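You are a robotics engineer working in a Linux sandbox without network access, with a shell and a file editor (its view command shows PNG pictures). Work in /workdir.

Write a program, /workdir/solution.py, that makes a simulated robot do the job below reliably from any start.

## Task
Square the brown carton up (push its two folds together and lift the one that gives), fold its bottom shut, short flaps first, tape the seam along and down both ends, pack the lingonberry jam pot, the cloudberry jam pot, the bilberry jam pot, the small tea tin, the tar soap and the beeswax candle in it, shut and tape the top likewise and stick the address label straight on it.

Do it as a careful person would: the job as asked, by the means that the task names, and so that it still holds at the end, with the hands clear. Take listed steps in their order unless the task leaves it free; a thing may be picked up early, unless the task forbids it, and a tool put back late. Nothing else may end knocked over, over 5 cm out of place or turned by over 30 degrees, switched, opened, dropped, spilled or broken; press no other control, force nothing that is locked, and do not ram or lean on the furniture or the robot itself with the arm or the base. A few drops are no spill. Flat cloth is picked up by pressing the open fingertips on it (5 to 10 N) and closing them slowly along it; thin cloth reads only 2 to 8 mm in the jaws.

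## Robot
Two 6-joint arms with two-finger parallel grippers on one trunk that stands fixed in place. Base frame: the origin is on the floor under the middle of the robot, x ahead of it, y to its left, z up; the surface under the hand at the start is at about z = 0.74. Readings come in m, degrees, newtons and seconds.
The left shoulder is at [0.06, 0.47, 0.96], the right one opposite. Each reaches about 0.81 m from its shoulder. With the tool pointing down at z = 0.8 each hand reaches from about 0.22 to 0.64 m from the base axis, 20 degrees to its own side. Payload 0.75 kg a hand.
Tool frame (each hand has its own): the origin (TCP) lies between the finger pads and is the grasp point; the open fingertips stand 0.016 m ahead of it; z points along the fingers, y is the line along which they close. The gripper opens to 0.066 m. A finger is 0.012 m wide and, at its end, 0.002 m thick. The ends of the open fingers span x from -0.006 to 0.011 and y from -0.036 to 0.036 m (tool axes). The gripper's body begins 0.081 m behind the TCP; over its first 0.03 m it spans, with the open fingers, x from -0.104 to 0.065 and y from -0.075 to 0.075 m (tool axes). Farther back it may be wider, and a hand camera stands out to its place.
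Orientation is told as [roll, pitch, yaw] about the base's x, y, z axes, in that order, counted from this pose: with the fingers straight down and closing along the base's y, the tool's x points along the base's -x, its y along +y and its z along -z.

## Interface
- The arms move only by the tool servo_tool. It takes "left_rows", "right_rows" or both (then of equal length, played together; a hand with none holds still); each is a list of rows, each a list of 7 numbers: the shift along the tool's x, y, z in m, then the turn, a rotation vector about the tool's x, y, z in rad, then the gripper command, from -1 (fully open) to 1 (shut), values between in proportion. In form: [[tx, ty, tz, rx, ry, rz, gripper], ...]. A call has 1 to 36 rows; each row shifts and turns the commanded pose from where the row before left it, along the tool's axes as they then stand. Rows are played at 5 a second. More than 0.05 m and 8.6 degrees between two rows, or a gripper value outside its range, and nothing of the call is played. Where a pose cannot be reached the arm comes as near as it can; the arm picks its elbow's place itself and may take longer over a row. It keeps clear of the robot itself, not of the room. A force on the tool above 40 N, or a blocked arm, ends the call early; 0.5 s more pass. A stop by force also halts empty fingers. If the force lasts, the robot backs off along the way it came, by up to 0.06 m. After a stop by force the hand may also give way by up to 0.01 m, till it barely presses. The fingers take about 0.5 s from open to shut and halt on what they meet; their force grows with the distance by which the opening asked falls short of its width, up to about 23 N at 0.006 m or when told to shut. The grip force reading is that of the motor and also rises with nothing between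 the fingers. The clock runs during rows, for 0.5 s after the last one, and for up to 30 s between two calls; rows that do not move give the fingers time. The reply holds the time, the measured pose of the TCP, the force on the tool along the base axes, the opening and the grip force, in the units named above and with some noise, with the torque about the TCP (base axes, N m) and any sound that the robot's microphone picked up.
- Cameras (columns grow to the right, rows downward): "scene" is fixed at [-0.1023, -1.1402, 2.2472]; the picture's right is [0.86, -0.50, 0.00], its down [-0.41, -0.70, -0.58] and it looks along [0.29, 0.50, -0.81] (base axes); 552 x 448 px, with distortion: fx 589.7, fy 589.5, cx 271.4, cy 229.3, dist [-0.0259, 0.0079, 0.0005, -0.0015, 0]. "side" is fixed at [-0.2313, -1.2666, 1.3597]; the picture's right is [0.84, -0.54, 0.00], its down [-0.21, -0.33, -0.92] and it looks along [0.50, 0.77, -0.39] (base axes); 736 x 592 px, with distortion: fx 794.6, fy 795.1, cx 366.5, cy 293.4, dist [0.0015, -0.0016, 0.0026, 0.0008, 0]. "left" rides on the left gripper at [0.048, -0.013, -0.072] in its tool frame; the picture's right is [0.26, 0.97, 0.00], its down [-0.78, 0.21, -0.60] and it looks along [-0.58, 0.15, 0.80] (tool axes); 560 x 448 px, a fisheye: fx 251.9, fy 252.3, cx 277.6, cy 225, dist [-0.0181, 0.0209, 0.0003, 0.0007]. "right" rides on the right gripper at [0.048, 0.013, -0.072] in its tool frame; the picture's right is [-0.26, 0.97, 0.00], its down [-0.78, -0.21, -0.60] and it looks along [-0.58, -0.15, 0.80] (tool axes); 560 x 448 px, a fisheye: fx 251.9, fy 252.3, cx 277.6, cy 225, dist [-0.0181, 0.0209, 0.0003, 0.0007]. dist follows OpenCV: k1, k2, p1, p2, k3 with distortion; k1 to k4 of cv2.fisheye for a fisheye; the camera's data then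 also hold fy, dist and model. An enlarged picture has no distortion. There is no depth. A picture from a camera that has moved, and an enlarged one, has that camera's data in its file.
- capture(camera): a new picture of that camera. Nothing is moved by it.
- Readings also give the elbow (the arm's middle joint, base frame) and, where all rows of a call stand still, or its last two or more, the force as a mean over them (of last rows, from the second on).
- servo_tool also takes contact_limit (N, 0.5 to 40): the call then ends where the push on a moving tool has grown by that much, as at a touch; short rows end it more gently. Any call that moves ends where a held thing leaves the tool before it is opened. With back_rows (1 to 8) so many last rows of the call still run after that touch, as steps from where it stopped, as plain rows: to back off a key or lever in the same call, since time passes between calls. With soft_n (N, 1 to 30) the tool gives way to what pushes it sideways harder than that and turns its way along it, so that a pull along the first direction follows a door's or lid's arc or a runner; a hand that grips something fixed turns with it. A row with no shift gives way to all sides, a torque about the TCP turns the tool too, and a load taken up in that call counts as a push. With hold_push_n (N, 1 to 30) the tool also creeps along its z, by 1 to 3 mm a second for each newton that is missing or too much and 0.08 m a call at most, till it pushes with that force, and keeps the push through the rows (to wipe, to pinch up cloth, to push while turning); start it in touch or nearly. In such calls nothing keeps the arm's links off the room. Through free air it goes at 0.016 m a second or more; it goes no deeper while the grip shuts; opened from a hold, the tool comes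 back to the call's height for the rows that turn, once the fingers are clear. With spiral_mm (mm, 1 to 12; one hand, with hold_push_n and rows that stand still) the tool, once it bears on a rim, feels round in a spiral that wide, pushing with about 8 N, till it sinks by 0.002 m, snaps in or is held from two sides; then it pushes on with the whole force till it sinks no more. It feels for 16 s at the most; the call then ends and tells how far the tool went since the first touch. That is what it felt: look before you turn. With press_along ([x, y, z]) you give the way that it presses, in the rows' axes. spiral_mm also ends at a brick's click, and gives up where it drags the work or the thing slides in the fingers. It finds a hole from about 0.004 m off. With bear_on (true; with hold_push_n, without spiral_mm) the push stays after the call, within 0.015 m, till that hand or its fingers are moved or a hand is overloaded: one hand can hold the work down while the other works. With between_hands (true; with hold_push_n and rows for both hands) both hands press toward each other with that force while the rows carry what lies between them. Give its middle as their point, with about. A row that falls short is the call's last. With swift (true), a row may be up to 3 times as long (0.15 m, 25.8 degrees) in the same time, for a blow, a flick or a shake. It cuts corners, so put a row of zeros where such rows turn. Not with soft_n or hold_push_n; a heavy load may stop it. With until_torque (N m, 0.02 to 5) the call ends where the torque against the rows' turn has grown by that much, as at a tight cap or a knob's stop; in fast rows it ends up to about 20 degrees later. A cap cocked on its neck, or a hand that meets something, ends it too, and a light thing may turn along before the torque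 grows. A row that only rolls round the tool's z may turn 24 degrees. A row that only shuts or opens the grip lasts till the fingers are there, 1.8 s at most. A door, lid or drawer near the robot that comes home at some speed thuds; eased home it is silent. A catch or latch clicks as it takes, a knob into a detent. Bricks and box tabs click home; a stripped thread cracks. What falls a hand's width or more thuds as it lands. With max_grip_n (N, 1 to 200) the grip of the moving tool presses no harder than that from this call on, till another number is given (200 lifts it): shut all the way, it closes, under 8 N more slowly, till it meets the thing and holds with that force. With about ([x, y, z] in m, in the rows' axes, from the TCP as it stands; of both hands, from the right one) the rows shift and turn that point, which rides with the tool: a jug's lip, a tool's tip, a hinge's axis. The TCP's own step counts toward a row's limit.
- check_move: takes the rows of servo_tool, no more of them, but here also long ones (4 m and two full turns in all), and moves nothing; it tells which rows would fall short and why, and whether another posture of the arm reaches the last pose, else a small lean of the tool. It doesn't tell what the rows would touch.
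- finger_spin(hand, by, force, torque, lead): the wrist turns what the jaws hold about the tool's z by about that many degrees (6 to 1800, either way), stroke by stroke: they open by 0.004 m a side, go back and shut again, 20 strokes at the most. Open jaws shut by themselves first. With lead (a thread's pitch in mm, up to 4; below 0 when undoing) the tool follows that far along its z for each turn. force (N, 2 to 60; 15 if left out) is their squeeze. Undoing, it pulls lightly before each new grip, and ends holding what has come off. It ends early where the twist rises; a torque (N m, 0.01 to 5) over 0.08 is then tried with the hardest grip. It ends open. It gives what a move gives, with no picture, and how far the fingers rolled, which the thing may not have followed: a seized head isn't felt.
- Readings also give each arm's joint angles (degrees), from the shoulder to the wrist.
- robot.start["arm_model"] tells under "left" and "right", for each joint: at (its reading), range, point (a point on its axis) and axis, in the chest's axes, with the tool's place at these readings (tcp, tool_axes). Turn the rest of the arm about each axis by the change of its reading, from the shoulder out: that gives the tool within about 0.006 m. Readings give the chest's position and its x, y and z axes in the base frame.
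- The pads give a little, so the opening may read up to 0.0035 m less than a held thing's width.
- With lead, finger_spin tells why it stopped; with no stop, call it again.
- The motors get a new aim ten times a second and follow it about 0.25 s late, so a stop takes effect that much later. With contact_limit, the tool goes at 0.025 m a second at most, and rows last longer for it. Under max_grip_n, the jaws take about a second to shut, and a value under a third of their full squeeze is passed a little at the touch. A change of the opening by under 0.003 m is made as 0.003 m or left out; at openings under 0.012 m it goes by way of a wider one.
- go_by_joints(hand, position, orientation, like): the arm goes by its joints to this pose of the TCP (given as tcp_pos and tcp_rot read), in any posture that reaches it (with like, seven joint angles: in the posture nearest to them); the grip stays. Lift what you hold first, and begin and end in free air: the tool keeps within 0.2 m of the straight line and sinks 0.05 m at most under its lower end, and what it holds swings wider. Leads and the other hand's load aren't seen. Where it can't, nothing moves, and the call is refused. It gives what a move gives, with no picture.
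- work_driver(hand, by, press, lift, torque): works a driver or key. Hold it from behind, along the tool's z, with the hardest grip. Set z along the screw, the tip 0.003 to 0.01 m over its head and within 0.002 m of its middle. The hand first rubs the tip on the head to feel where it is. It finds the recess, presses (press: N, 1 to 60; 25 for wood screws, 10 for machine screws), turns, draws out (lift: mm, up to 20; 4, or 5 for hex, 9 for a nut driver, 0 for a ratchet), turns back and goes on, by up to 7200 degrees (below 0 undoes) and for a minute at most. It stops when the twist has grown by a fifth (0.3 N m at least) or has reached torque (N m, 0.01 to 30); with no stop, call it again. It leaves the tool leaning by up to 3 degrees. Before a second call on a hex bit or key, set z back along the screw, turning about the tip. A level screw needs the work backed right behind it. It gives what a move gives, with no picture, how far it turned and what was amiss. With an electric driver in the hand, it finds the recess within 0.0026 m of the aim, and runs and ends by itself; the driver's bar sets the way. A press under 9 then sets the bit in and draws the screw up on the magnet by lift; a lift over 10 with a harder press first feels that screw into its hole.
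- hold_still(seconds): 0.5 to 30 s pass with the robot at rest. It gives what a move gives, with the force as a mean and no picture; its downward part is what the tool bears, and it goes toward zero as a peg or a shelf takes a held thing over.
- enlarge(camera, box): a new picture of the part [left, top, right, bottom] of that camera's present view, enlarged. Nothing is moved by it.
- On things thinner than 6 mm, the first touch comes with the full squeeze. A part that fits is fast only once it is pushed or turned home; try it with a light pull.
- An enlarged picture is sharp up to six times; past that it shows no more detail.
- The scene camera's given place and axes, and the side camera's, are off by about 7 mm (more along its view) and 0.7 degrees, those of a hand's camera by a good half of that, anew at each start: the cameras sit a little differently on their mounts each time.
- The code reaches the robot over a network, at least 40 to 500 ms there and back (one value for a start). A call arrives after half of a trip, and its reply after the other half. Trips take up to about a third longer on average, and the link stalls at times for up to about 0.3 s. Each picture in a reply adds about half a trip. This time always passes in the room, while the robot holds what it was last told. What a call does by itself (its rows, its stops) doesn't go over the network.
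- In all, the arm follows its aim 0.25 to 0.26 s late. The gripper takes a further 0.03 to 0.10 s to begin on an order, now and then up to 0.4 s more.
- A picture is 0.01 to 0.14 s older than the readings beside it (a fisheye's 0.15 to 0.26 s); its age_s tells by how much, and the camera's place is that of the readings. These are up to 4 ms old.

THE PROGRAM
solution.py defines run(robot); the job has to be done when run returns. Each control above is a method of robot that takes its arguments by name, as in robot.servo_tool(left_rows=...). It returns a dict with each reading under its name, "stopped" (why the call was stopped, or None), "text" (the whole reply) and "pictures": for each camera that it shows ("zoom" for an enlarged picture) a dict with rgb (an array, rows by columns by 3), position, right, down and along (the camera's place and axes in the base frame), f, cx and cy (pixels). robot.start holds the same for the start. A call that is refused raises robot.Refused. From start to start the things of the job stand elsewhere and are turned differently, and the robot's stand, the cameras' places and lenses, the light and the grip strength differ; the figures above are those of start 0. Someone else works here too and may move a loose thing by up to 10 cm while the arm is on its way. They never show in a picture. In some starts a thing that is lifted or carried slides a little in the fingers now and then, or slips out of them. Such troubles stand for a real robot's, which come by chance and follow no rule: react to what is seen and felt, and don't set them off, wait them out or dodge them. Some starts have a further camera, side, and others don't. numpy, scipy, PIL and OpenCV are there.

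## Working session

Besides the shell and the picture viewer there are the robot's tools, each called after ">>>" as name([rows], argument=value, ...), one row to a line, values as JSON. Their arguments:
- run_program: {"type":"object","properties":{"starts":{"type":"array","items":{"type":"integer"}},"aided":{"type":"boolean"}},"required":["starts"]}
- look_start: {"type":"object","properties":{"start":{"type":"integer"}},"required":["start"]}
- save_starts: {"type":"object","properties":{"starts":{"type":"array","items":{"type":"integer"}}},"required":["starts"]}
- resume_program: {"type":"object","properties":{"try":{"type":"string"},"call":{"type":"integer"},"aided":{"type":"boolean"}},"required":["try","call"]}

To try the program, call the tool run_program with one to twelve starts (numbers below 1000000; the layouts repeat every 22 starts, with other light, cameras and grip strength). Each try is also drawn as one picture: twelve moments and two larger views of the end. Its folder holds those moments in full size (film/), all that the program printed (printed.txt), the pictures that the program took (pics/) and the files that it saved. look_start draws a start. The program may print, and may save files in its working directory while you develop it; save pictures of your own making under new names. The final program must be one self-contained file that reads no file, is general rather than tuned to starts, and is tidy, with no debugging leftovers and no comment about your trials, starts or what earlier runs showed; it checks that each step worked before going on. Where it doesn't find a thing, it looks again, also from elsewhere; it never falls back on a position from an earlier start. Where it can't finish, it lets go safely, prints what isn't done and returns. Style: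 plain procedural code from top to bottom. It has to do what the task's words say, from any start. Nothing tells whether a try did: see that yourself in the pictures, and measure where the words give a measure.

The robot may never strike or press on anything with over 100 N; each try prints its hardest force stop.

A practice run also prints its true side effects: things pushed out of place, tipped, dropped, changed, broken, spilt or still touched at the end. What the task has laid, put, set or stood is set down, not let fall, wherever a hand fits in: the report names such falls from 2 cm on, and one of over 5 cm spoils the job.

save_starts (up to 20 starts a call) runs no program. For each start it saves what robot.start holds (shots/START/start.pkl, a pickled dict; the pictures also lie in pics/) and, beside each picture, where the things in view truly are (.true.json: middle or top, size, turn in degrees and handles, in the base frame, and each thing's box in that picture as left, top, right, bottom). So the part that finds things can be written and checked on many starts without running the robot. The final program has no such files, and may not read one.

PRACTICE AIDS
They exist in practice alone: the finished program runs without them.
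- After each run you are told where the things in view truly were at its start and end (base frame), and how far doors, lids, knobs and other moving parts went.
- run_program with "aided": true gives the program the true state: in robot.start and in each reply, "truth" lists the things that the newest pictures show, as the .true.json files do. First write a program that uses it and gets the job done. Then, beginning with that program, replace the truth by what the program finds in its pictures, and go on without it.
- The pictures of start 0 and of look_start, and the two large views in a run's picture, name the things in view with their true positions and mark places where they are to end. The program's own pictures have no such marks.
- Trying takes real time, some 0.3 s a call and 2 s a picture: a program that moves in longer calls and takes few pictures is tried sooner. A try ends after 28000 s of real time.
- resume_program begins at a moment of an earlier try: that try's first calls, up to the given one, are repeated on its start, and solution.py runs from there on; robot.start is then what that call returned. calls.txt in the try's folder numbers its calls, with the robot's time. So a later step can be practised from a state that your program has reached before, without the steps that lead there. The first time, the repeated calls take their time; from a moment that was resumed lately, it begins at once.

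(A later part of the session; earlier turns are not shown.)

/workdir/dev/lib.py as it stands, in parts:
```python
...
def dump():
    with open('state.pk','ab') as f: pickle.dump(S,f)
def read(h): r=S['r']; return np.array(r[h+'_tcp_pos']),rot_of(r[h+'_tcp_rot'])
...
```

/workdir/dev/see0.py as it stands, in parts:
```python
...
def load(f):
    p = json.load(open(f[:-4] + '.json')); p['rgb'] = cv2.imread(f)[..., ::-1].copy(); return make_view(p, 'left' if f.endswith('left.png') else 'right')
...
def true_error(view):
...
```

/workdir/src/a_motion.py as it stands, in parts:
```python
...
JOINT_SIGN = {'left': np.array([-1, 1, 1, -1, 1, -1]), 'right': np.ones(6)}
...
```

```bash
cd /workdir && cat src/e_tape.py src/f_flip.py src/g_label.py
```

```text
# ---------------------------------------------------------------- taping

GUN_GRIP, GUN_ROLLER = vec(-0.054, -0.0175, -0.008), vec(0.1485, -0.0505, 0.006)  # in the gun's axes, from its middle
GUN_HEIGHT = 0.029
GUN_IN_HAND = pointing(0, 49, 180)  # the gun swivels in the fingers till its handle rests on the gripper


def gun_grasp(pitch, twist=0):
    middle, az = S['gun']
    return middle + GUN_HEIGHT * Z + turn(Z, az) @ GUN_GRIP, pointing(az + twist, pitch, 180)


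def easiest_gun_path(pitch, extra=()):
    """The way down to the gun's handle, turned as little as the wrist allows."""
    paths = [[raised(gun_grasp(pitch, t), h) for h in (0.16, 0.08, 0)] for t in (0, -2, 2, -4, 4, -6, 6, -8, 8)]
    return max(paths, key=lambda path: min(best_posture('right', path)[0], 1))


def take_gun():
    path = easiest_gun_path(85)
    travel('right', (*path[0], OPEN), *path[1:])
    find_gun()
    path = easiest_gun_path(85)
    go('right', raised(path[2], 0.05))
    trim('right')
    go('right', path[2], speed=0.08)
    set_grip('right', SHUT, rest=5)
    go('right', raised(path[2], 0.1), speed=0.05, rest=0)
    go('right', raised(path[2], 0.24), speed=0.1)


def swing_gun(pose):
    """Carry the gun to a pose by turning the wrist's joints evenly, which keeps the gun hanging."""
    start, q0 = S['aim']['right'], joints('right')
    q1 = min(postures('right', *pose[:2])[1], key=lambda q: abs(q[4] - q0[4]))
    w0, w1 = (p - WRIST_TO_TCP * R[:, 2] for p, R, *_ in (start, pose))
    ways = []
    for s in np.linspace(0.1, 1, 10):
        w, q = w0 + s * (w1 - w0), q0 + s * (q1 - q0)
        R = pose_of('right', np.r_[postures('right', w - WRIST_TO_TCP * Z, STRAIGHT_DOWN)[1][0][:3], q[3:]])[1]
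        ways.append((w + WRIST_TO_TCP * R[:, 2], R))
    return go('right', *ways[:-1], pose, speed=0.15, rate=32)


def put_gun_back():
    path = easiest_gun_path(75)
    swing_gun(raised(path[2], 0.22))
    go('right', path[1], speed=0.08)
    trim('right', free=Z)
    go('right', raised(path[2], 0.01), speed=0.05)
    set_grip('right', OPEN)
    lift_off('right', 0.15)


def roller_pose(along, across, up, lean):
    """The hand's pose that has the roller's middle at a place over the seam, with the gun leaning back by lean."""
    c, az = S['box']
    e, f = axes_of(az)
    x, y = sloping(e, lean - 90), sloping(e, lean)
    G = np.c_[x, y, np.cross(x, y)]
    roller = c + along * e + across * f + (S['crease'] + 0.002 + up) * Z
    return roller + G @ (GUN_GRIP - GUN_ROLLER), G @ GUN_IN_HAND


def roller_place():
    """Where the readings put the roller: along the seam, left of it and over the lid."""
    (p, R), (c, az) = tool('right'), S['box']
    return (p + R @ GUN_IN_HAND.T @ (GUN_ROLLER - GUN_GRIP) - c - (S['crease'] + 0.002) * Z) @ turn(Z, az)


def settle_gun(pose, times=2, speed=0.05):
    for _ in range(times):
        if go('right', pose, speed=speed, rate=20):
            trim('right')


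def ripped():
    """How often tape was heard to come off the roll since the last asking."""
    count, S['heard'] = S['heard'].count('rip'), ''
    return count


def press_on_wall(side, left, up, lean, steps):
    """Push the roller against an end wall, left of the seam, and draw it to the right till the tape takes.

    The gun gives in the fingers, so the push goes on for some steps after the hand has begun to lag."""
    e, lags, touched = heading(S['box'][1]), [], 0
    settle_gun(roller_pose(side * (LONG + 0.036), left, up, lean))
    peek_roller()
    ripped()
    for along in side * np.arange(LONG + 0.024, LONG - 0.05, -0.005):
        stopped = not go('right', roller_pose(along, left, up, lean), speed=0.03)
        if ripped():
            return True
        lags.append(side * (tool('right')[0] - S['aim']['right'][0]) @ e)
        touched += bool(touched or lags[-1] > min(lags) + 0.0035)
        if stopped or touched > steps or (not touched and side * along < LONG - 0.022):
            break
        trim('right', free=e, gain=0.6)
    peek_roller()
    for across in np.arange(left - 0.007, left - 0.07, -0.007) if touched and not stopped else ():
        stopped = not go('right', roller_pose(along, across, up, lean), speed=0.03)
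        if ripped():
            return True
        if stopped:
            break
    peek_roller()
    go('right', roller_pose(side * (LONG + 0.036), roller_place()[1], up, lean), speed=0.05)
    return False


def tape_wall(side, left, up, lean):
    for farther, higher, steps in ((0, 0, 3), (0.016, 0.007, 5), (0.016, -0.007, 5), (0.03, 0, 7)):
        taken = press_on_wall(side, left + farther, up + higher * (1 if side > 0 else -1.8), lean, steps)
        peek_roller()
        log('wall', side, taken, lean, farther)
        if taken:
            return True
    return False


def find_seam(push):
    """Press the roller on the lid, left of the seam, and draw it to the right till the tape takes; then centre it."""
    f = heading(S['box'][1] + 90)
    press_down('right', push, 0 * Z, rest=10)
    peek_roller()
    for step in range(9):
        if ripped():
            log('   top found', step, (roller_place() * 1000).round())
            press_down('right', push, -(0.009 if step else 0.005) * f)
            return True
        press_down('right', push, -0.005 * f)
    return False


def roll_along(to, push):
    """Roll over the lid with a steady push. Where the tape does not take, go back and try a little aside."""
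    e, f = axes_of(S['box'][1])
    press_down('right', push, 0 * Z, rest=6)
    (taken, _, level), asides = roller_place(), [-0.011, 0.022, -0.032, 0.042, -0.021]
    while roller_place()[0] > to and roller_place()[2] > level - 0.009:
        press_down('right', push, -0.012 * e, speed=0.04)
        trim('right', free=e, gain=0.4)
        along, count = roller_place()[0], ripped()
        log('   top at', (roller_place() * 1000).round(), count)
        if count:
            taken = along
        elif along < taken - 0.03 and taken > -0.07:
            peek_roller()
            if not asides:
                return False
            press_down('right', push, (taken - along + 0.005) * e + asides.pop(0) * f, speed=0.04)
    return True


def cut_tape():
    """Tip the gun forward on the near wall till its blade cuts."""
    wall, across, up = roller_place()
    for lean, off in ((45, 0.007), (32, 0.007), (24, 0.009), (16, 0.008)):
        go('right', roller_pose(wall - off, across, up - 0.012, lean), speed=0.04, rate=20)
        if 'snap' in S['heard']:
            break
    log('cut', lean, 'snap' in S['heard'])
    go('right', roller_pose(wall - 0.04, across, -0.03, 25), roller_pose(wall - 0.04, across, 0.07, 15), speed=0.06, rate=20)


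def tape_seam():
    take_gun()
    swing_gun(roller_pose(0.06, -0.2, 0.08, 10))
    lean = next(a for a in range(8, 60) if postures('right', *roller_pose(LONG + 0.02, 0, -0.02, a))[0] < 0.563)
    go('right', roller_pose(LONG + 0.02, -0.04, 0.07, lean + 8))
    settle_gun(roller_pose(LONG + 0.036, 0.004, 0.04, lean + 6), times=1, speed=0.1)
    tape_wall(1, 0.004, -0.019, lean)
    wall, across, _ = roller_place()
    log('wall at', wall - LONG, across)
    go('right', roller_pose(wall + 0.012, across, 0, 15), roller_pose(wall + 0.006, across, 0.034, 12), speed=0.04, rate=15)
    settle_gun(roller_pose(wall - 0.017, across + 0.004, 0.03, 10), times=1)
    find_seam(4)
    peek_roller()
    roll_along(0.02, 4)
    peek_roller()
    move_hold(S['crease'], -0.04, -0.052)
    roll_along(-LONG - 0.025, 3)
    peek_roller()
    along, across, _ = roller_place()
    let_up('right', 0.045)
    move_hold(S['crease'], -0.015, 0.005)
    go('right', roller_pose(along - 0.01, across, 0.04, 10), speed=0.05)
    settle_gun(roller_pose(-LONG - 0.036, across + 0.022, 0.03, 61), times=1)
    tape_wall(-1, across + 0.022, -0.016, 61)
    cut_tape()
    let_up('left', 0.08)
    shift('left', 0.05 * Z + 0.1 * heading(S['box'][1] + 90))
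    go('right', roller_pose(-0.05, -0.2, 0.07, 10))
    put_gun_back()
    peek(S['crease'])
# ---------------------------------------------------------------- turning the box over

def turn_over(aside):
    """Squeeze the long walls between the fingertips of both hands and roll them by half a turn."""
    c, az = S['box']
    az = np.clip(az, -8, 6)
    f = heading(az + 90)

    def pose(hand, out, shifted, angle):
        side = 1 if hand == 'left' else -1
        R = turn(f, angle) @ pointing(az - 90 * side, 6 * np.cos(np.radians(angle)), 180)
        point = c + 0.117 * Z + shifted + side * (SHORT + 0.002 + out) * f
        return point - R @ vec(0.002, 0, 0.016), R, SHUT if hand == 'left' else OPEN

    def both(steps, trimmed=True, **options):
        done = move(*[[pose(h, outs[i], *rest) for outs, *rest in steps] for i, h in enumerate(HANDS)], **options)
        for hand in HANDS if done and trimmed else ():
            trim(hand, free=f if min(steps[-1][0]) < 0 else None, gain=0.8)
        return done

    squeeze, level, up = (-0.002, -0.022), 0 * Z, 0.1 * Z - aside * f
    down = up - 0.147 * Z
    for hand in HANDS:
        travel(hand, pose(hand, 0.05, 0.1 * Z, 0), pose(hand, 0, level, 0), *[pose(hand, 0, up, a) for a in (0, 90, 180, 205)])
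    both([((0.02, 0.03), 0.03 * Z, 0), ((0.015, 0.02), level, 0)])
    both([((0.015, -0.008), level, 0)], trimmed=False, speed=0.03)
    both([(squeeze, level, 0)], speed=0.03)
    done = both([(squeeze, 0.1 * Z, 0)], speed=0.06) and both([(squeeze, up, 0)], speed=0.06)
    for angles in ((15, 30, 45), (60, 75, 90), (105, 120, 135), (150, 165, 180), (195, 205, 190, 180)):
        done = done and both([(squeeze, up, a) for a in angles], rate=30)
        peek(0.15)
    done = done and both([(squeeze, down + 0.03 * Z, 180)], speed=0.06)
    done = done and both([(squeeze, down, 180)], trimmed=False, speed=0.04)
    for hand in HANDS:
        S['bias'][hand] = S['bias'][hand] * 0.5
    for out in (0.025 * f, 0.035 * f + 0.03 * Z, 0.02 * f + 0.14 * Z):
        move(*[[(S['aim'][h][0] + side * (out @ f) * f + out[2] * Z, S['aim'][h][1])] for h, side in zip(HANDS, (1, -1))],
             speed=0.08, rest=0)
    S['box'], S['crease'] = (c - aside * f, az), LOW


def slide_box(c, az):
    """Pinch the open box's right wall from above and slide the box to a place."""
    def pinch(centre, box_az):
        return centre - SHORT * heading(box_az + 90) + (S['crease'] + 0.003) * Z, pointing(box_az - S['hand yaw']), OPEN

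    first, last = pinch(*S['box']), pinch(c, az)
    travel('right', raised(first, 0.13), first, last)
    go('right', raised(first, 0.1))
    trim('right')
    go('right', first, speed=0.08)
    set_grip('right', SHUT)
    go('right', last[:2], speed=0.06, rate=20)
    trim('right', free=Z, gain=0.6)
    go('right', last[:2])
    set_grip('right', -0.2)
    lift_off('right', 0.13)
    S['box'] = (c, az)


def bring_box(c, az):
    """Slide the open box till it is seen at a place. What it ends turned by tells how askew the right hand truly is."""
    for _ in range(3):
        if np.linalg.norm(S['box'][0] - c) < 0.016 and abs(S['box'][1] - az) < 3.5:
            return
        park('left')
        slide_box(c, az)
        find_box(S['crease'], 'open')
        S['hand yaw'] += 0.8 * (S['box'][1] - az)
# ---------------------------------------------------------------- labelling

LABEL_END, LABEL_HEIGHT, LABEL_HOLD = 0.057, 0.075, 0.016  # half its length, its height on the feeder, how deep it is pinched


def label_pose(point, az, hold, opening):
    """The fingertips at a point, one above the other, for a label that runs toward az."""
    pitch, swivel, roll = hold
    R = pointing(az, pitch, roll) @ turn(Y, swivel)
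    return point - R @ vec(0.002, 0, 0.016), R, grip_for(opening)


def peeling_path(hold):
    middle, az = S['label']
    steps = ((-0.04, 0.1, 0.04), (-0.02, 0.0, 0.04), (LABEL_HOLD, 0.0, 0.04), (-0.005, 0.025, 0), (-0.04, 0.07, 0), (-0.06, 0.15, 0))
    return [label_pose(middle + (along - LABEL_END) * heading(az) + (LABEL_HEIGHT + up) * Z, az, hold, opening) for along, up, opening in steps]


def laying_path(hold, askew=0):
    """The label's free end touches the lid first; the fingers then come down on an arc about it."""
    c, az = S['box'][0], S['box'][1] - askew
    steps = ((-0.02, 0.13), (-0.02, 0.075), (-0.028, 0.048), (-0.036, 0.028), (LABEL_HOLD - LABEL_END, 0.012))
    return [label_pose(c + along * heading(az) + (LOW + up) * Z, az, hold, 0) for along, up in steps]


def plan_label():
    """The hand and its hold that can both peel the label off its feeder and lay it on the box."""
    blocks, rated = obstacles(), []
    for hand in HANDS:
        for hold in ((pitch, swivel, roll) for pitch in (30, 38) for swivel in (0, 20, -20, 35, -35) for roll in (90, -90)):
            peel, lay = peeling_path(hold), laying_path(hold)
            room = min([room_for(pose, blocks[4:]) for pose in peel] + [room_for(pose, blocks[:-1]) for pose in lay])
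            easy = best_posture(hand, peel + lay)[0] if room > 0.012 else 0
            if easy > 2:
                rated.append((min(room, 0.025) + 0.001 * min(easy, 12) - 0.0002 * (hold[0] + abs(hold[1])), hand, hold))
    return max(rated)[1:] if rated else None


def push_box_aside():
    """Push the shut box to the right, away from the label's feeder."""
    c, az = S['box']
    R = pointing(-90, 35)
    first, last = c + (SHORT + 0.03) * Y + 0.06 * Z, vec(c[0], -0.27 + SHORT, TABLE + 0.06)
    path = [tip_at(point, R) for point in (first + 0.11 * Z, first, last, last + 0.03 * Y, last + 0.05 * Y + 0.13 * Z)]
    park('right')
    travel('left', *path)
    go('left', path[1])
    trim('left')
    go('left', path[2], speed=0.06)
    go('left', *path[3:])
    S['box'] = (vec(c[0], -0.27, TABLE), 0.0)


def press_label():
    """Dab the label down with both fingertips, from end to end."""
    c, az = S['box']
    plans = [(hand, [tip_at(c + along * heading(az) + (LOW + 0.02) * Z, pointing(az + way, pitch), grip_for(0.04))
                     for along in (0.042, 0.014, -0.014, -0.042)])
             for hand in HANDS for way, pitch in ((0, 90), (180, 90), (0, 75))]
    hand, dabs = max(plans, key=lambda plan: min(best_posture(*plan)[0], 15))
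    park('left' if hand == 'right' else 'right')
    travel(hand, raised(dabs[0], 0.08), *dabs)
    for dab in dabs:
        go(hand, dab, speed=0.1)
        trim(hand)
        go(hand, raised(dab, -0.02 - 0.008), speed=0.04, rest=3)
        go(hand, raised(dab, 0.015), speed=0.1, rest=0)
    peek_label()
    lift_off(hand)


def stick_label():
    if plan_label() is None:
        push_box_aside()
        find_box(LOW, 'taped')
    plan = plan_label()
    if plan is None:
        raise GiveUp('the label is out of reach')
    hand, hold = plan
    log('label plan', plan)
    park('left' if hand == 'right' else 'right')
    peel, lay = peeling_path(hold), laying_path(hold)
    travel(hand, *peel, *lay)
    go(hand, peel[1])
    trim(hand)
    find_label(hand)
    peel = peeling_path(hold)
    go(hand, peel[1], peel[2], speed=0.04)
    set_grip(hand, SHUT, rest=5)
    go(hand, *peel[3:], speed=0.05)
    go(hand, *lay[:2], speed=0.1)
    trim(hand)
    askew = 0
    for _ in range(3):
        more = label_askew(hand)
        if abs(more) < 1:
            break
        askew += more
        lay = laying_path(hold, askew)
        go(hand, lay[1], speed=0.05)
        trim(hand)
    go(hand, *lay[2:], speed=0.03)
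    press_down(hand, 3, 0 * Z, rest=7)
    peek_label()
    p, R = S['aim'][hand]
    e = heading(S['box'][1])
    go(hand, (p + 0.006 * Z, R, grip_for(0.012)), rest=4)
    shift(hand, 0.004 * Z - 0.045 * e, speed=0.03)
    peek_label()
    lift_off(hand)
    press_label()
```

```bash
cd /workdir && cat dev/aid.py dev/off.py dev/cal.py dev/cal2.py dev/t9.py dev/mk.py dev/sum.sh dev/lg.sh dev/tp.sh; ls runs | tail -8
```

```text
# ================= development wrapper (not part of the final program)
import pickle, json, time, sys, traceback
DEV = {'n': 0, 'T': {}}
def log(*a):
    with open('log.txt', 'a') as f: print(*a, file=f)
_call = call
def call(name, **args):
    DEV['n'] += 1
    try: r = _call(name, **args)
    except Exception as e:
        log(f"[{DEV['n']}] {name} REFUSED", e); raise
    if r.get('truth'):
        DEV['last'] = {t['name'].replace('brown carton ', ''): t for t in r['truth']}; DEV['T'].update(DEV['last'])
    for c, p in r.get('pictures', {}).items():
        f = f"p{DEV['n']:03d}_{DEV.get('stage')}_{args.get('camera')}"
        cv2.imwrite(f + '.png', p['rgb'][..., ::-1])
        d = {k: (v.tolist() if hasattr(v, 'tolist') else v) for k, v in p.items() if k != 'rgb'}
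        d['truth'] = r.get('truth'); d['now'] = {k: np.asarray(v).tolist() for k, v in S['now'].items() if k.startswith(HANDS)}
        json.dump(d, open(f + '.json', 'w'))
    extra = [l[:150] for l in r['text'].split('\n') if not l.startswith(('t:', 'left_', 'right_', 'chest', 'left joints allow', 'right joints allow', 'stops so far'))]
    if extra and name not in ('capture', 'enlarge'): log(f"[{DEV['n']}] !!", extra)
    return r
def show(h, tag=''):
    r = S['now']; p, R = tool(h); a = S['aim'][h]
    log(f"[{DEV['n']}] t{r['t']:.0f} {tag} {h[0]} p", p.round(3), 'e', ((p - a[0]) * 1000).round().astype(int), np.degrees(rotvec_of(R @ a[1].T)).round().astype(int), 'b', (S['bias'][h][:3] * 1000).round().astype(int),
        'F', np.round(r[h + '_force']).astype(int), 'gap %.0f' % (gap(h) * 1000), 'j', joints(h).round().astype(int))
def where():
    return '/'.join(f'{f.name}:{f.lineno}' for f in traceback.extract_stack()[:-2] if f.name not in ('go', 'shift', 'set_grip', '<lambda>'))[-34:].split('/')[-1]
_move, _travel = move, travel
def move(left=None, right=None, **k):
    for h, w in zip(HANDS, (left, right)):
        if w:
            e = ease_along(h, joints(h), [S['aim'][h]] + list(w))
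            if e < 0: log('   LOW EASE %.0f' % e, h, where())
    ok = _move(left, right, **k)
    for h, w in zip(HANDS, (left, right)):
        if w: show(h, where())
    return ok
def travel(h, *ways):
    e = best_posture(h, ways)[0]
    if e < 0: log('   LOW EASE (travel) %.0f' % e, h, where())
    _travel(h, *ways); show(h, 'T ' + where())
_detour = detour
def detour(*a):
    r = _detour(*a)
    if any(r): log('   detour', a[0], r)
    return r
def snap(P, size=0.4, cams=('side',)):
    for c in cams:
        if c not in DEV['cams']: c = 'scene'
        p = DEV['cams'][c]; d = np.asarray(P) - p['position']; z = d @ p['along']
        u = p['cx'] + p['f'] * (d @ p['right']) / z; v = p['cy'] + p['f'] * (d @ p['down']) / z; k = p['f'] * size / z / 2
        W, H = (736, 592) if c == 'side' else (552, 448)
        u, v = np.clip(u, 20, W - 20), np.clip(v, 20, H - 20)
        call('enlarge', camera=c, box=[int(max(0, u - k * 1.2)), int(max(0, v - k)), int(min(W, u + k * 1.2)), int(min(H, v + k))])
    T = DEV.get('last', {}); b = T.get('brown carton', {})
    log('  @%d' % DEV['n'], ' '.join(''.join(w[0] for w in k.split()[:2]).replace('bw', 'K').replace('lw', 'L').replace('rw', 'R') + '=%.0f' % t['now'] for k, t in sorted(T.items()) if 'now' in t), b.get('centre'), b.get('yaw'), b.get('tilt'))
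def run(robot):
    begin(robot)
    if RESUME:
        s, d = pickle.loads(RESUME); S.update(s); DEV.update(d)
    else:
        DEV['cams'] = {k: {a: b for a, b in v.items() if a != 'rgb'} for k, v in robot.start['pictures'].items()}
        DEV['T'] = {t['name'].replace('brown carton ', ''): t for t in robot.start.get('truth') or []}
    for name in STAGES:
        DEV['stage'] = name.split('(')[0]; log('==== ', name, DEV['n'], 't%.0f' % S['now']['t'], time.strftime('%H:%M:%S'))
        try: eval(name if '(' in name else name + '()')
        except GiveUp as e:
            log('GAVE UP', e); print('GAVE UP', name, e); break
        except Exception:
            log(traceback.format_exc()); print(traceback.format_exc()[-600:]); break
        s = {k: v for k, v in S.items() if k != 'robot'}; s['now'] = {k: v for k, v in s['now'].items() if k != 'pictures'}
        pickle.dump((s, DEV), open(f"state_{DEV['n']}.pk", 'wb'))
    log('==== end', DEV['n'], 't%.0f' % S['now']['t'], time.strftime('%H:%M:%S'))
# offline harness: real perception code on saved pictures
exec(open('/workdir/dev/src.py').read()); sys.path.insert(0,'/workdir/dev'); from mont import mont
import json,pickle,os,time
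def fresh(): S.clear(); S.update(offsets={h:np.zeros(15) for h in HANDS},doubt=first_doubt(),heard='')
def vload(f):
    global call
    p=json.load(open(f[:-4]+'.json')); p['rgb']=cv2.imread(f)[...,::-1].copy(); h='left' if f.endswith('left.png') else 'right'; S['now']=p['now']
    call=lambda *a,**k:{'pictures':{h:p}}
    v=look(h); v['file']=f; return v
def num(f): return int(os.path.basename(f).split('_')[0][1:])
def truth_near(f,span=6):
    T={}
    for g in sorted(glob.glob(os.path.dirname(f)+'/p[0-9]*.json'),key=num):
        if ('survey' in f and 'survey' in g) or ('survey' not in f and num(f)<=num(g)<=num(f)+span):
            for t in json.load(open(g))['truth'] or []: T.setdefault(t['name'].replace('brown carton ',''),t)
    return T
def draw(v,states,k=2):
    im=cv2.resize(v['rgb'][...,::-1],None,fx=k,fy=k,interpolation=cv2.INTER_CUBIC); fr=cv2.resize(v['free'],None,fx=k,fy=k); im[fr<.5]=im[fr<.5]*0.6
    for n,s in states.items():
        m=match(v,n,s,1.5)
        for (u,w),g,r in zip(m['uv'],m['weight'],m['rim']): cv2.circle(im,(int((u+.5)*k),int((w+.5)*k)),2 if r else 1,(255,255,0) if g>.4 else (255,0,255),-1)
    return im
def pics(run,stage,h='[lr]*t'): return sorted(glob.glob(f'/workdir/runs/{run}/p*_{stage}_{h}.png'),key=num)
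def log(*a): print(*a)
def true_states(T):
    o={}
    for n,t in T.items():
        k={'red tape gun':'gun','address label':'label','brown carton':'carton'}.get(n,n)
        if k in GOODS or k in('gun','label','carton'): o[k]=vec(*t['centre'][:2],t['yaw']+90*(k=='label'))
    return o
def report(T):
    out=[]
    for k,s in true_states(T).items():
        p=S['goods'].get(k) if k in GOODS else S.get(k)
        out.append(k[:4]+(' MISSING' if p is None else ' %+.0f,%+.0f'%tuple((p[0][:2]-s[:2])*1000)+('' if k in GOODS and k!=SOAP else ',%+.1f'%wrap(p[1]-s[2],180 if k==SOAP else 360))))
    return ' | '.join(out)
exec(open('/workdir/dev/see0.py').read())
out=[]
for R in sys.argv[2:]:
    for f in sorted(glob.glob(f'/workdir/runs/{R}/p*_left.png')+glob.glob(f'/workdir/runs/{R}/p*_right.png')):
        if any(k in f for k in('pack','tape_seam','clear')): continue
        v=load(f); v['truth']=merged_truth(f); h=v['hand']
        if v['now'][h+'_finger_gap']<0.06: continue
        r=true_error(v)
        if r is None or r[2]<100: continue
        out.append(dict(run=R,f=f,hand=h,q=np.delete(v['now'][h+'_joint angles'],2)*JOINT_SIGN[h],eye=v['eye'],axes=v['axes'],e=r[0],C=r[1],n=r[2],res=r[3]))
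pickle.dump(out,open(sys.argv[1],'wb')); print(len(out))
exec(open('/workdir/dev/see0.py').read())
np.set_printoptions(precision=1,suppress=True,linewidth=170)
D=pickle.load(open('/tmp/c1.pk','rb'))+pickle.load(open('/tmp/c2.pk','rb'))
def design(d):
    h,q,eye=d['hand'],d['q'],d['eye']; p,R=pose_of(h,q); cam=R.T@(eye-p); cols=[]; tq=[]
    for k in range(6):
        dq=np.eye(6)[k]*0.01; p1,R1=pose_of(h,q+dq); cols.append(np.r_[p1+R1@cam-eye,rotvec_of(R1@R.T)]/0.01)
    cols+=[np.r_[0,0,0,R[:,k]*math.radians(1)] for k in range(3)]+[np.r_[R[:,k]*0.001,0,0,0] for k in range(3)]
    cols+=[np.r_[np.eye(3)[k]*0.001,0,0,0] for k in range(3)]+[np.r_[np.cross(a,eye-SHOULDER[h]),a]*math.radians(1) for a in (X,Y)]
    A=np.array(cols).T
    # gravity: dz of the hand's mass per joint
    hm=lambda q:(lambda p,R:(p-0.12*R[:,2])[2])(*pose_of(h,q))
    G=np.array([A[:,k]*(hm(q+np.eye(6)[k]*0.01)-hm(q))/math.radians(0.01) for k in (1,2,3,4)]).T
    return A,G
groups=sorted({(d['run'].split('_')[1],d['hand']) for d in D})
sig=np.r_[[2]*6,[0.6]*3,[4]*3,[3]*3,[0.4]*2]; K=len(sig); N=len(groups)*K+4+6
for d in D:
    A,G=design(d); J=np.zeros((6,N)); g=groups.index((d['run'].split('_')[1],d['hand'])); J[:,g*K:g*K+K]=A; J[:,-10:-6]=G
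    d['J']=J; d['w']=1
floor=np.diag(np.r_[[0.002]*3,np.radians([0.4]*3)]**2)
for it in range(6):
    H=np.diag(1/np.r_[np.tile(sig,len(groups)),[20]*4,[1]*6]**2); b=np.zeros(N)
    for d in D: W=np.linalg.inv(d['C']+floor)*d['w']; H+=d['J'].T@W@d['J']; b+=d['J'].T@W@d['e']
    x=np.linalg.solve(H,b)
    for d in D: d['r']=d['e']-d['J']@x; d['m']=d['r']@np.linalg.inv(d['C']+floor)@d['r']; d['w']=1/(1+d['m']/12)
for g,n in enumerate(groups): print(n,x[g*K:g*K+6],x[g*K+6:g*K+9],x[g*K+9:g*K+12],x[g*K+12:g*K+K])
print('gravity',x[-10:-6]); T=x[:len(groups)*K].reshape(-1,K); print('mean',T.mean(0)); print('std',T.std(0))
r=np.array([d['r'] for d in D]); e=np.array([d['e'] for d in D]); good=np.array([np.sqrt(np.diag(d['C']))[:3].max()<0.003 for d in D])
mad=lambda a:1.48*np.median(np.abs(a),0)*[1e3,1e3,1e3,57.3,57.3,57.3]
print('raw',mad(e[good]),'res',mad(r[good]),good.sum(),'outliers',sum(d['m']>25 for d in D),len(D))
TH={n:x[g*K:g*K+K] for g,n in enumerate(groups)}; pickle.dump((TH,x[-10:-6],{d['f']:d['J']@x for d in D}),open('/workdir/dev/theta.pk','wb'))
for n,t in TH.items():
    h=n[1]; out=[]
    for pose in ((vec(.4,-.2 if h=='right' else .2,.8),pointing(0)),(vec(.4,-.45 if h=='right' else .45,1.0),pointing(0)),(vec(.45,-.11,.92),pointing(-80 if h=='left' else 0,25,180 if h=='left' else 90))):
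        q=postures(h,*pose)[1][0]; out.append(((pose_of(h,q+t[:6])[0]-pose_of(h,q)[0])*1000+t[12:15]+np.cross(np.radians(np.r_[t[15:17],0]),pose[0]-SHOULDER[h])*1000).round())
    print(n,*out)
exec(open('/workdir/dev/off.py').read())
TH,G,E=pickle.load(open('dev/theta.pk','rb')); ims=[]; np.set_printoptions(precision=1)
for run in sys.argv[1:]:
    fresh(); V=[vload(f) for f in pics(run,'survey')]; t0=time.time()
    print(run,read_survey(V),round(time.time()-t0,1),'sheet',S['sheet'][0]*100,'table',S['table'].min(0)[:2]*100,S['table'].max(0)[:2]*100); print('  ',report(truth_near(V[0]['file'])))
    for h in HANDS: t=TH.get((run.split('_')[1],h),np.zeros(17)); print('  ',h,S['offsets'][h][:6],t[:6],S['offsets'][h][9:12]*1000,t[9:12])
# mk.py 'stage;stage' [run call] : builds solution.py = src/*.py + dev/aid.py + dev/x.py ; mk.py final : src only
import sys,glob
src='\n\n'.join(open(f).read() for f in sorted(glob.glob('/workdir/src/*.py')))
if sys.argv[1]!='final':
    res=None
    if len(sys.argv)>2:
        f,=glob.glob(f'/workdir/runs/{sys.argv[2] if chr(95) in sys.argv[2] else sys.argv[2]+chr(42)}/state_{sys.argv[3]}.pk'); res=open(f,'rb').read(); print(f)
    src+=open('/workdir/dev/aid.py').read()+'\n'+open('/workdir/dev/x.py').read()+open('/workdir/dev/exp.py').read()+f"\nSTAGES={sys.argv[1].split(';')!r}\nRESUME={res!r}\n"
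open('/workdir/solution.py','w').write(src)
#!/bin/bash
# sum.sh rundir [from] : key lines of a log
sed -n "/${2:-====}/,\$p" /workdir/runs/$1/log.txt | grep -v -E '^\[[0-9]+\] t' | grep -E '====|ROLLER|flaps |wall|top |cut|touch|box |!!|LOW E|GAVE|LABEL|label plan|tilt [1-9]|Error' | grep -v -E 'packing|heard' | sed -E "s/ +/ /g; s/\[ /[/g; s/ \]/]/g; s/([ [-])0\./\1./g; s/np.float64//g; s/(\.[0-9]{3})[0-9]+/\1/g; s/ \.74\]/]/; s/'(far|near|left|right)': //g; s/([0-9])\.[0-9]([,}])/\1\2/g; s/ [0-9:]{8}$//; s/ box \[.*\] [-0-9.]+$//; s/; the commanded.*//" | cut -c1-130 | tr '\n' '|' | sed 's/|====/\n==/g; s/| flaps//g'; echo
#!/bin/bash
# compact log of a run dir (default newest): lg.sh [dir] [from-pattern]
d=${1:-$(ls -d /workdir/runs/* | tail -1)}; [ -d "$d" ] || d=/workdir/runs/$1
sed -n "/${2:-====}/,\$p" $d/log.txt | sed -E 's/ +/ /g; s/\[ /[/g; s/ \]/]/g; s/([ [-])0\./\1./g; s/ j \[.*//; s/ b \[[^]]*\]//; s/; the commanded pose is now the measured one//' | cut -c1-220
#!/bin/bash
# tp.sh run : taping digest
/workdir/dev/sum.sh $1 'tape_seam' | grep -E '^==+ (tape|lab)' | sed -E 's/ROLLER true //g; s/\.([] ,])/\1/g; s/ top at \[([-0-9]+) [^]]*\] ([0-9])\|/\1:\2 /g; s/lean /L/g; s/tilt /T/g; s/yaw /Y/g; s/LABEL //g; s/ True//g; s/ read / r/g' | cut -c1-1100
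084_start9
085_start1
085_start14
085_start20
085_start8
086_start1
086_start11
086_start20
```

```bash
cd /workdir && cat dev/see0.py | head -140; cat dev/src.py; ls runs/086_start1 | head -30; ls runs/086_start1 | wc -l
```

```text
# first version of the fitting machinery, used to measure true camera poses
exec(open('/workdir/dev/src.py').read())
import json, pickle
def make_view(pic, hand):
    logs = np.log(cv2.GaussianBlur(pic['rgb'].astype(np.float32), (0, 0), 0.9) + 10)
    r, g, b = logs.transpose(2, 0, 1)
    tint = np.dstack([r - g, g - b, (r + g + b) / 3])
    return dict(pic, hand=hand, tint=tint, eye=np.array(pic['position'], float), axes=np.array([pic[k] for k in ('right', 'down', 'along')], float).T)
def project(view, P, error=np.zeros(6)):
    d = (P - view['eye'] - error[:3]) @ spin(error[3:]) @ view['axes']
    r = np.hypot(d[..., 0], d[..., 1]) + 1e-9
    t = np.arctan2(r, d[..., 2]); k = view['dist']; s = np.minimum(t * t, 2)
    return d[..., :2] * (t * (1 + s * (k[0] + s * (k[1] + s * (k[2] + s * k[3])))) / r)[..., None] * (view['f'], view['fy']) + (view['cx'], view['cy'])
def sample(image, uv):
    return cv2.remap(image, uv.reshape(-1, uv.shape[-2], 2).astype(np.float32), None, cv2.INTER_LINEAR).reshape(uv.shape[:-1] + image.shape[2:])
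def ring(centre, radius, first=0, last=360, n=18):
    a = np.radians(np.linspace(first, last, n))
    return centre + radius * np.c_[np.cos(a), np.sin(a), 0 * a]
def carton_faces(origin, R, skew, upper, lower):
    e, f, w = R.T; side = (2 * SHORT + 0.003) * (math.cos(math.radians(skew)) * e + math.sin(math.radians(skew)) * f)
    h = (LONG + 0.0015) * e
    corners = [origin - side / 2 - h, origin - side / 2 + h, origin + side / 2 + h, origin + side / 2 - h]
    faces = []
    for k in range(4):
        a, b = corners[k], corners[(k + 1) % 4]; along = unit(b - a); inward = np.cross(w, along); hinge = (0.048, 0.044)[k % 2]
        faces.append(np.array([a - hinge * w, b - hinge * w, b + hinge * w, a + hinge * w]))
        for end, angle in ((1, upper[k]), (-1, lower[k])):
            out = FLAP * (math.cos(math.radians(angle)) * end * w + math.sin(math.radians(angle)) * inward)
            p, q = a + 0.004 * along + end * hinge * w, b - 0.004 * along + end * hinge * w
            faces.append(np.array([p, q, q + out, p + out]))
    return faces
def cuboid(c, az, l, w, h):
    e, f = axes_of(az); foot = np.array([c + s * l * e + t * w * f for s, t in ((1, 1), (-1, 1), (-1, -1), (1, -1))])
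    return [foot + h * Z] + [np.array([foot[k], foot[k - 1], foot[k - 1] + h * Z, foot[k] + h * Z]) for k in range(4)]
def can(c, r, h, eye):
    d = (eye - c)[:2]; a = azimuth(d); half = math.degrees(math.acos(min(1, r / max(np.linalg.norm(d), 1e-3))))
    arc = ring(c, r, a - half, a + half, 9)
    return [ring(c + h * Z, r)[:-1], np.r_[arc, arc[::-1] + h * Z]]
def edge_samples(faces, eye, step=0.008):
    V = np.concatenate(faces); sizes = [len(f) for f in faces]; starts = np.cumsum([0] + sizes)
    nxt = np.concatenate([s + np.roll(np.arange(n), -1) for s, n in zip(starts, sizes)]); face = np.repeat(np.arange(len(faces)), sizes)
    n = np.maximum(1, np.round(np.linalg.norm(V[nxt] - V, axis=1) / step)).astype(int)
    i = np.repeat(np.arange(len(V)), n); s = ((np.concatenate([np.arange(k) for k in n]) + 0.5) / n[i])[:, None]
    P = V[i] * (1 - s) + V[nxt[i]] * s; seen = np.ones(len(P), bool); ray = P - eye; far = np.linalg.norm(ray, axis=1)
    for q in faces:
        if len(q) == 4:
            a, b = q[1] - q[0], q[3] - q[0]; nrm = np.cross(a, b); t = ((q[0] - eye) @ nrm) / (ray @ nrm + 1e-12); hit = eye + t[:, None] * ray - q[0]
            la, lb = np.linalg.norm(a), np.linalg.norm(b); u, v = hit @ a / la, hit @ b / lb
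            seen &= ~((t > 0) & ((1 - t) * far > 0.006) & (u > -0.002) & (u < la + 0.002) & (v > -0.002) & (v < lb + 0.002))
    return i, nxt[i], s, face[i], seen
def finger_mask(view):
    t = view['tint']; m = ((np.abs(t[..., 0]) < 0.16) & (np.abs(t[..., 1]) < 0.2) & (t[..., 2] < 4.7)) | (t[..., 2] < 2.9)
    return cv2.dilate(cv2.morphologyEx(m.astype(np.uint8), cv2.MORPH_OPEN, np.ones((7, 7))), np.ones((7, 7))) == 0
def measure(view, faces, error, width):
    eye = view['eye'] + error[:3]; i, j, s, face, seen = edge_samples(faces, eye); V = np.concatenate(faces)
    uv = project(view, V[i] * (1 - s) + V[j] * s, error); d = project(view, V[i] * (0.99 - s) + V[j] * (s + 0.01), error) - uv
    n = np.c_[d[:, 1], -d[:, 0]] / (np.linalg.norm(d, axis=1)[:, None] + 1e-9)
    if 'free' not in view: view['free'] = finger_mask(view).astype(np.float32)
    seen &= sample(view['free'], uv[None])[0] > 0.9
    i, j, s, uv, n = i[seen], j[seen], s[seen], uv[seen], n[seen]
    if not len(i): return None
    t = np.arange(-2.5 * width - 1, 2.5 * width + 1.1, 0.5); g = uv[:, None] + t[:, None] * n[:, None]
    prof = sample(view['tint'], g); G = np.linalg.norm((prof[:, 2:] - prof[:, :-2]) * (1.5, 1.5, 0.7), axis=2)
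    peak = (G[:, 1:-1] >= G[:, 2:]) & (G[:, 1:-1] > G[:, :-2]); G = G[:, 1:-1]; t = t[2:-2]
    w = peak * G ** 2 / (G ** 2 + 0.12 ** 2) * sample(view['free'], g)[:, 2:-2] * np.exp(-0.5 * (t / width) ** 2); tot = w.sum(1)
    return i, j, s, n, uv, (w @ t) / (tot + 1e-9), tot / (tot + 0.3)
def true_things(T, eye):
    T = {t['name'].replace('brown carton ', ''): t for t in T}; out = []
    for n, t in T.items():
        c = vec(*t.get('centre', t.get('top')))
        if n in GOODS and t['tilt'] == 0 and t['foot_top_z'][0] < 0.742:
            c[2] = TABLE
            out.append(cuboid(c, t['yaw'], 0.033, 0.022, 0.026) if n == SOAP else can(c, GOODS[n][1] / 2, GOODS[n][0], eye))
        if n == 'address label' and abs(c[2] - 0.815) < 0.002: c[2] = TABLE; out.append(cuboid(c, t['yaw'], 0.038, 0.057, 0.075)[:1])
        if n == 'red tape gun' and t['tilt'] == 0:
            c[2] = TABLE; m = c + turn(Z, t['yaw']) @ vec(0.033, 0.0075, 0.053); out.append([ring(m, 0.055, n=30)[:-1], ring(m + 0.002 * Z, 0.038, n=24)[:-1]])
    need = ('brown carton', 'back wall', 'right wall', 'left wall')
    if all(k in T for k in need) or ('brown carton' in T and T['brown carton']['tilt'] == 0 and T.get('right wall', {'now': 2})['now'] < 5):
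        F = T['brown carton']; c = vec(*F['centre']); skew = T.get('right wall', {'now': 1.5})['now']
        if F['tilt'] < 3:
            e = heading(F['yaw']); R = np.c_[e, Z, np.cross(e, Z)]; mid = c + SHORT * sloping(e, skew) + (0.002 * Z if skew < 5 else 0)
        elif F['tilt'] > 87:
            K, Rw, Lw = (vec(*T[k]['centre']) for k in need[1:]); mid = (c + K + Rw + Lw) / 4; e = unit(Rw - Lw); f = unit(K - c - e * ((K - c) @ e)); R = np.c_[e, f, np.cross(e, f)]
        else: return out
        ang = {s: [T.get(f'{n} {s} flap', {'now': 0 if F['tilt'] < 3 or (s == 'top' and c[2] > 0.85) or (s == 'bottom' and c[2] > 0.85) else 90 * (s == 'bottom')})['now'] for n in ('front', 'right', 'back', 'left')] for s in ('top', 'bottom')}
        fl = T.get('front top flap') or T.get('front bottom flap'); sgn = 1
        if fl: sgn = np.sign((vec(*fl['pivot']) - c) @ R[:, 2]) * (1 if 'top' in fl['name'] else -1)
        out.append(carton_faces(mid, R, skew, *([ang['top'], ang['bottom']] if sgn > 0 else [ang['bottom'], ang['top']])))
    return out
def load(f):
    p = json.load(open(f[:-4] + '.json')); p['rgb'] = cv2.imread(f)[..., ::-1].copy(); return make_view(p, 'left' if f.endswith('left.png') else 'right')
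def draw(view, things, error, k=2):
    im = cv2.resize(view['rgb'][..., ::-1], None, fx=k, fy=k, interpolation=cv2.INTER_CUBIC)
    for faces in things:
        i, j, s, face, seen = edge_samples(faces, view['eye'] + error[:3], 0.005); V = np.concatenate(faces)
        for u, v in project(view, (V[i] * (1 - s) + V[j] * s)[seen], error): cv2.circle(im, (int((u + .5) * k), int((v + .5) * k)), 1, (255, 255, 0), -1)
    return im
def true_error(view):
    things = true_things(view['truth'], view['eye'])
    if not things: return None
    view['free'] = finger_mask(view).astype(np.float32)
    gx, gy = (cv2.Sobel(view['tint'] * np.float32((1.5, 1.5, 0.7)), -1, *d) / 8 for d in ((1, 0), (0, 1)))
    J = np.dstack([(gx * gx).sum(2), (gx * gy).sum(2), (gy * gy).sum(2)]); J = J / (J[..., :1] + J[..., 2:] + 0.06 ** 2) * view['free'][..., None]; J = cv2.GaussianBlur(J, (0, 0), 2.0)
    P, N = [], []
    for faces in things:
        i, j, s, face, seen = edge_samples(faces, view['eye']); V = np.concatenate(faces); p = V[i] * (1 - s) + V[j] * s
        d = project(view, V[i] * (0.99 - s) + V[j] * (s + 0.01)) - project(view, p); P.append(p[seen]); N.append((np.c_[d[:, 1], -d[:, 0]] / (np.linalg.norm(d, axis=1)[:, None] + 1e-9))[seen])
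    P, N = np.concatenate(P), np.concatenate(N); W = np.c_[N[:, 0] ** 2 - N[:, 1] ** 2 / 2, 3 * N[:, 0] * N[:, 1], N[:, 1] ** 2 - N[:, 0] ** 2 / 2]
    g = np.radians(np.arange(-7, 7.1, 1.0)); gz = np.radians(np.arange(-10, 10.1, 2.5)); A = view['axes']; zt = -0.58 * 0 * A[:, 0] - 0.6 * A[:, 1] + 0.8 * A[:, 2]; yt = np.cross(zt, A[:, 0])
    errs = [np.r_[0, 0, 0, a * A[:, 0] + b * yt + c * zt] for a in g for b in g for c in gz]
    sc = [(sample(J, project(view, P, e)[None])[0] * W).sum() * (1 - 4 * e @ e) for e in errs]
    e = errs[int(np.argmax(sc))]; prior = np.diag(1 / vec(0.012, 0.012, 0.012, 0.1, 0.1, 0.1) ** 2)
    for width in (6, 5, 4, 3, 3, 2, 2, 1.5, 1.5):
        H, b, n, res = prior.copy(), -prior @ e, 0, 0
        for faces in true_things(view['truth'], view['eye'] + e[:3]):
            m = measure(view, faces, e, width)
            if m is None: continue
            i, j, s, nn, uv, t, w = m; V = np.concatenate(faces); p = V[i] * (1 - s) + V[j] * s
            D = np.array([((project(view, p, e + d) - uv) * nn).sum(1) for d in np.eye(6) * 1e-4]).T / 1e-4
            H += D.T @ (D * w[:, None]) / 9; b += D.T @ (w * t) / 9; n += w.sum(); res += w @ t ** 2
        e = e + np.linalg.solve(H, b)
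    return e, np.linalg.inv(H), n, np.sqrt(res / (n + 1e-9))
import os, re
def merged_truth(f):
    d = os.path.dirname(f); n = int(os.path.basename(f).split('_')[0][1:]); T = {}
    js = sorted((int(os.path.basename(g).split('_')[0][1:]), g) for g in glob.glob(d + '/p[0-9]*.json'))
    for k, g in js:
        if ('survey' in f and 'survey' in g) or (n <= k <= n + 6 and 'pack' not in f and 'clear' not in f and 'tape_seam' not in f) or k == n:
            for t in json.load(open(g))['truth'] or []: T.setdefault(t['name'], t)
    if 'survey' in f or 'place_carton' in f: T = {k: t for k, t in T.items() if 'flap' not in k}
    return list(T.values())
import glob,sys,numpy as np
exec('\n'.join(open(f).read() for f in sorted(glob.glob('/workdir/src/*.py'))))
np.set_printoptions(precision=3,suppress=True,linewidth=160)
def easy(h,ways): return round(max(ease_along(h,q,ways) for q in postures(h,*ways[0][:2])[1]))
calls.txt
film
film.png
log.txt
p002_survey_left.json
p002_survey_left.png
p004_survey_left.json
p004_survey_left.png
p006_survey_left.json
p006_survey_left.png
p008_survey_left.json
p008_survey_left.png
p010_survey_left.json
p010_survey_left.png
p013_survey_right.json
p013_survey_right.png
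p015_survey_right.json
p015_survey_right.png
p017_survey_right.json
p017_survey_right.png
p019_survey_right.json
p019_survey_right.png
p021_survey_right.json
p021_survey_right.png
p023_survey_right.json
p023_survey_right.png
p025_survey_right.json
p025_survey_right.png
p027_survey_right.json
p027_survey_right.png
162
```

```bash
cd /workdir && cat > dev/cal3.py <<'EOF'
exec(open('/workdir/dev/see0.py').read())
out=[]
for R in sys.argv[2:]:
    T={}
    for g in sorted(glob.glob(f'/workdir/runs/{R}/p[0-9]*.json')):
        for t in json.load(open(g))['truth'] or []: T.setdefault(t['name'],t)
    T=[t for k,t in T.items() if 'flap' not in k]
    for f in sorted(glob.glob(f'/workdir/runs/{R}/p*_left.png')+glob.glob(f'/workdir/runs/{R}/p*_right.png')):
        v=load(f); v['truth']=T; h=v['hand']
        r=true_error(v)
        if r is None or r[2]<100: continue
        out.append(dict(run=R,f=f,hand=h,q=np.delete(v['now'][h+'_joint angles'],2)*JOINT_SIGN[h],eye=v['eye'],axes=v['axes'],e=r[0],C=r[1],n=r[2],res=r[3],now=v['now']))
pickle.dump(out,open(sys.argv[1],'wb')); print(len(out))
EOF
(time python3 dev/cal3.py dev/c3.pk 086_start1 086_start11 086_start20) 2>&1 | tail -5 &
python3 dev/t9.py 086_start1 086_start11 086_start20; wait
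```

```text
228

real	1m9.264s
user	1m7.111s
sys	0m0.515s
   supports {'carton': 0.93, 'gun': 0.83, 'label': 0.98, 'beeswa': 0.94, 'sheet': 0.98, 'tar so': 0.96, 'lingon': 0.83, 'cloudb': 0.91, 'bilber': 0.88, 'small ': 0.87}
086_start1 [] 28.3 sheet [ 71.3 -37.5  74. ] table [ 30.  -96.5] [93.5 26.5]
   cart +8,+3,+0.7 | ling +6,+4 | clou +5,+1 | bilb +3,+2 | smal +6,+4 | tar  +5,+2,+0.5 | bees +6,+4 | labe +2,+4,+0.0 | gun +15,+1,+1.5
   left [ 0.5 -0.3  1.1 -0.9 -2.3  2.4] [ 0.1  0.5 -0.4 -0.6 -1.1  2.2] [-0.4  3.7  4.1] [-0.8  2.   0. ]
   right [ 1.8  2.2 -1.7 -4.3 -1.9  3.3] [ 1.3  2.2 -2.2 -3.8 -1.3  3. ] [-8.   2.1 -0.9] [ 0.6  0.2 -1.2]
   supports {'carton': 0.94, 'gun': 0.9, 'label': 0.97, 'beeswa': 0.92, 'sheet': 0.96, 'tar so': 0.89, 'lingon': 0.89, 'cloudb': 0.94, 'bilber': 0.89, 'small ': 0.92}
086_start11 [] 24.2 sheet [ 73.5 -15.1  74. ] table [ 28.5 -81.5] [93.5 41.5]
   cart -8,+4,+0.7 | ling -9,+6 | clou -8,+6 | bilb -7,+5 | smal -8,+5 | tar  -9,+3,+0.5 | bees -8,+5 | labe -11,+4,+0.2 | gun -5,+3,+1.1
   left [-0.6 -0.2  0.9  2.7  1.8 -0. ] [-0.1  1.7 -0.4  2.4  1.9  0.2] [-1.   2.  -0.5] [-4.  -1.7 -4.4]
   right [0.1 0.2 0.7 0.2 0.8 0.1] [-0.4  0.3 -0.6 -0.2  2.   0.3] [-4.3 -4.5 -2.6] [-0.7 -0.4  0.7]
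   supports {'carton': 0.9, 'gun': 0.83, 'label': 0.95, 'beeswa': 0.87, 'sheet': 0.97, 'tar so': 0.95, 'lingon': 0.78, 'cloudb': 0.88, 'bilber': 0.75, 'small ': 0.9}
086_start20 [] 26.7 sheet [ 68.5 -32.2  74. ] table [ 24.5 -91.5] [90. 32.]
   cart +7,+2,+1.4 | ling +1,+0 | clou +1,+3 | bilb -2,+4 | smal +3,+1 | tar  +1,+1,+1.1 | bees +4,+4 | labe +1,+5,+1.0 | gun +13,+6,+1.8
   left [ 1.6 -0.5  0.8 -3.4 -1.7 -0.2] [ 1.2  0.3 -0.1 -3.2 -1.5  0.1] [ 4.6  0.8 -1.9] [ 4.3 -3.6 -3.1]
   right [ 0.8  0.6 -0.3 -0.7 -3.2  1.4] [-0.7 -0.9  1.1 -0.4 -3.3  1.3] [  1.9   0.3 -11.9] [ 4.3  6.2 -7.7]
```

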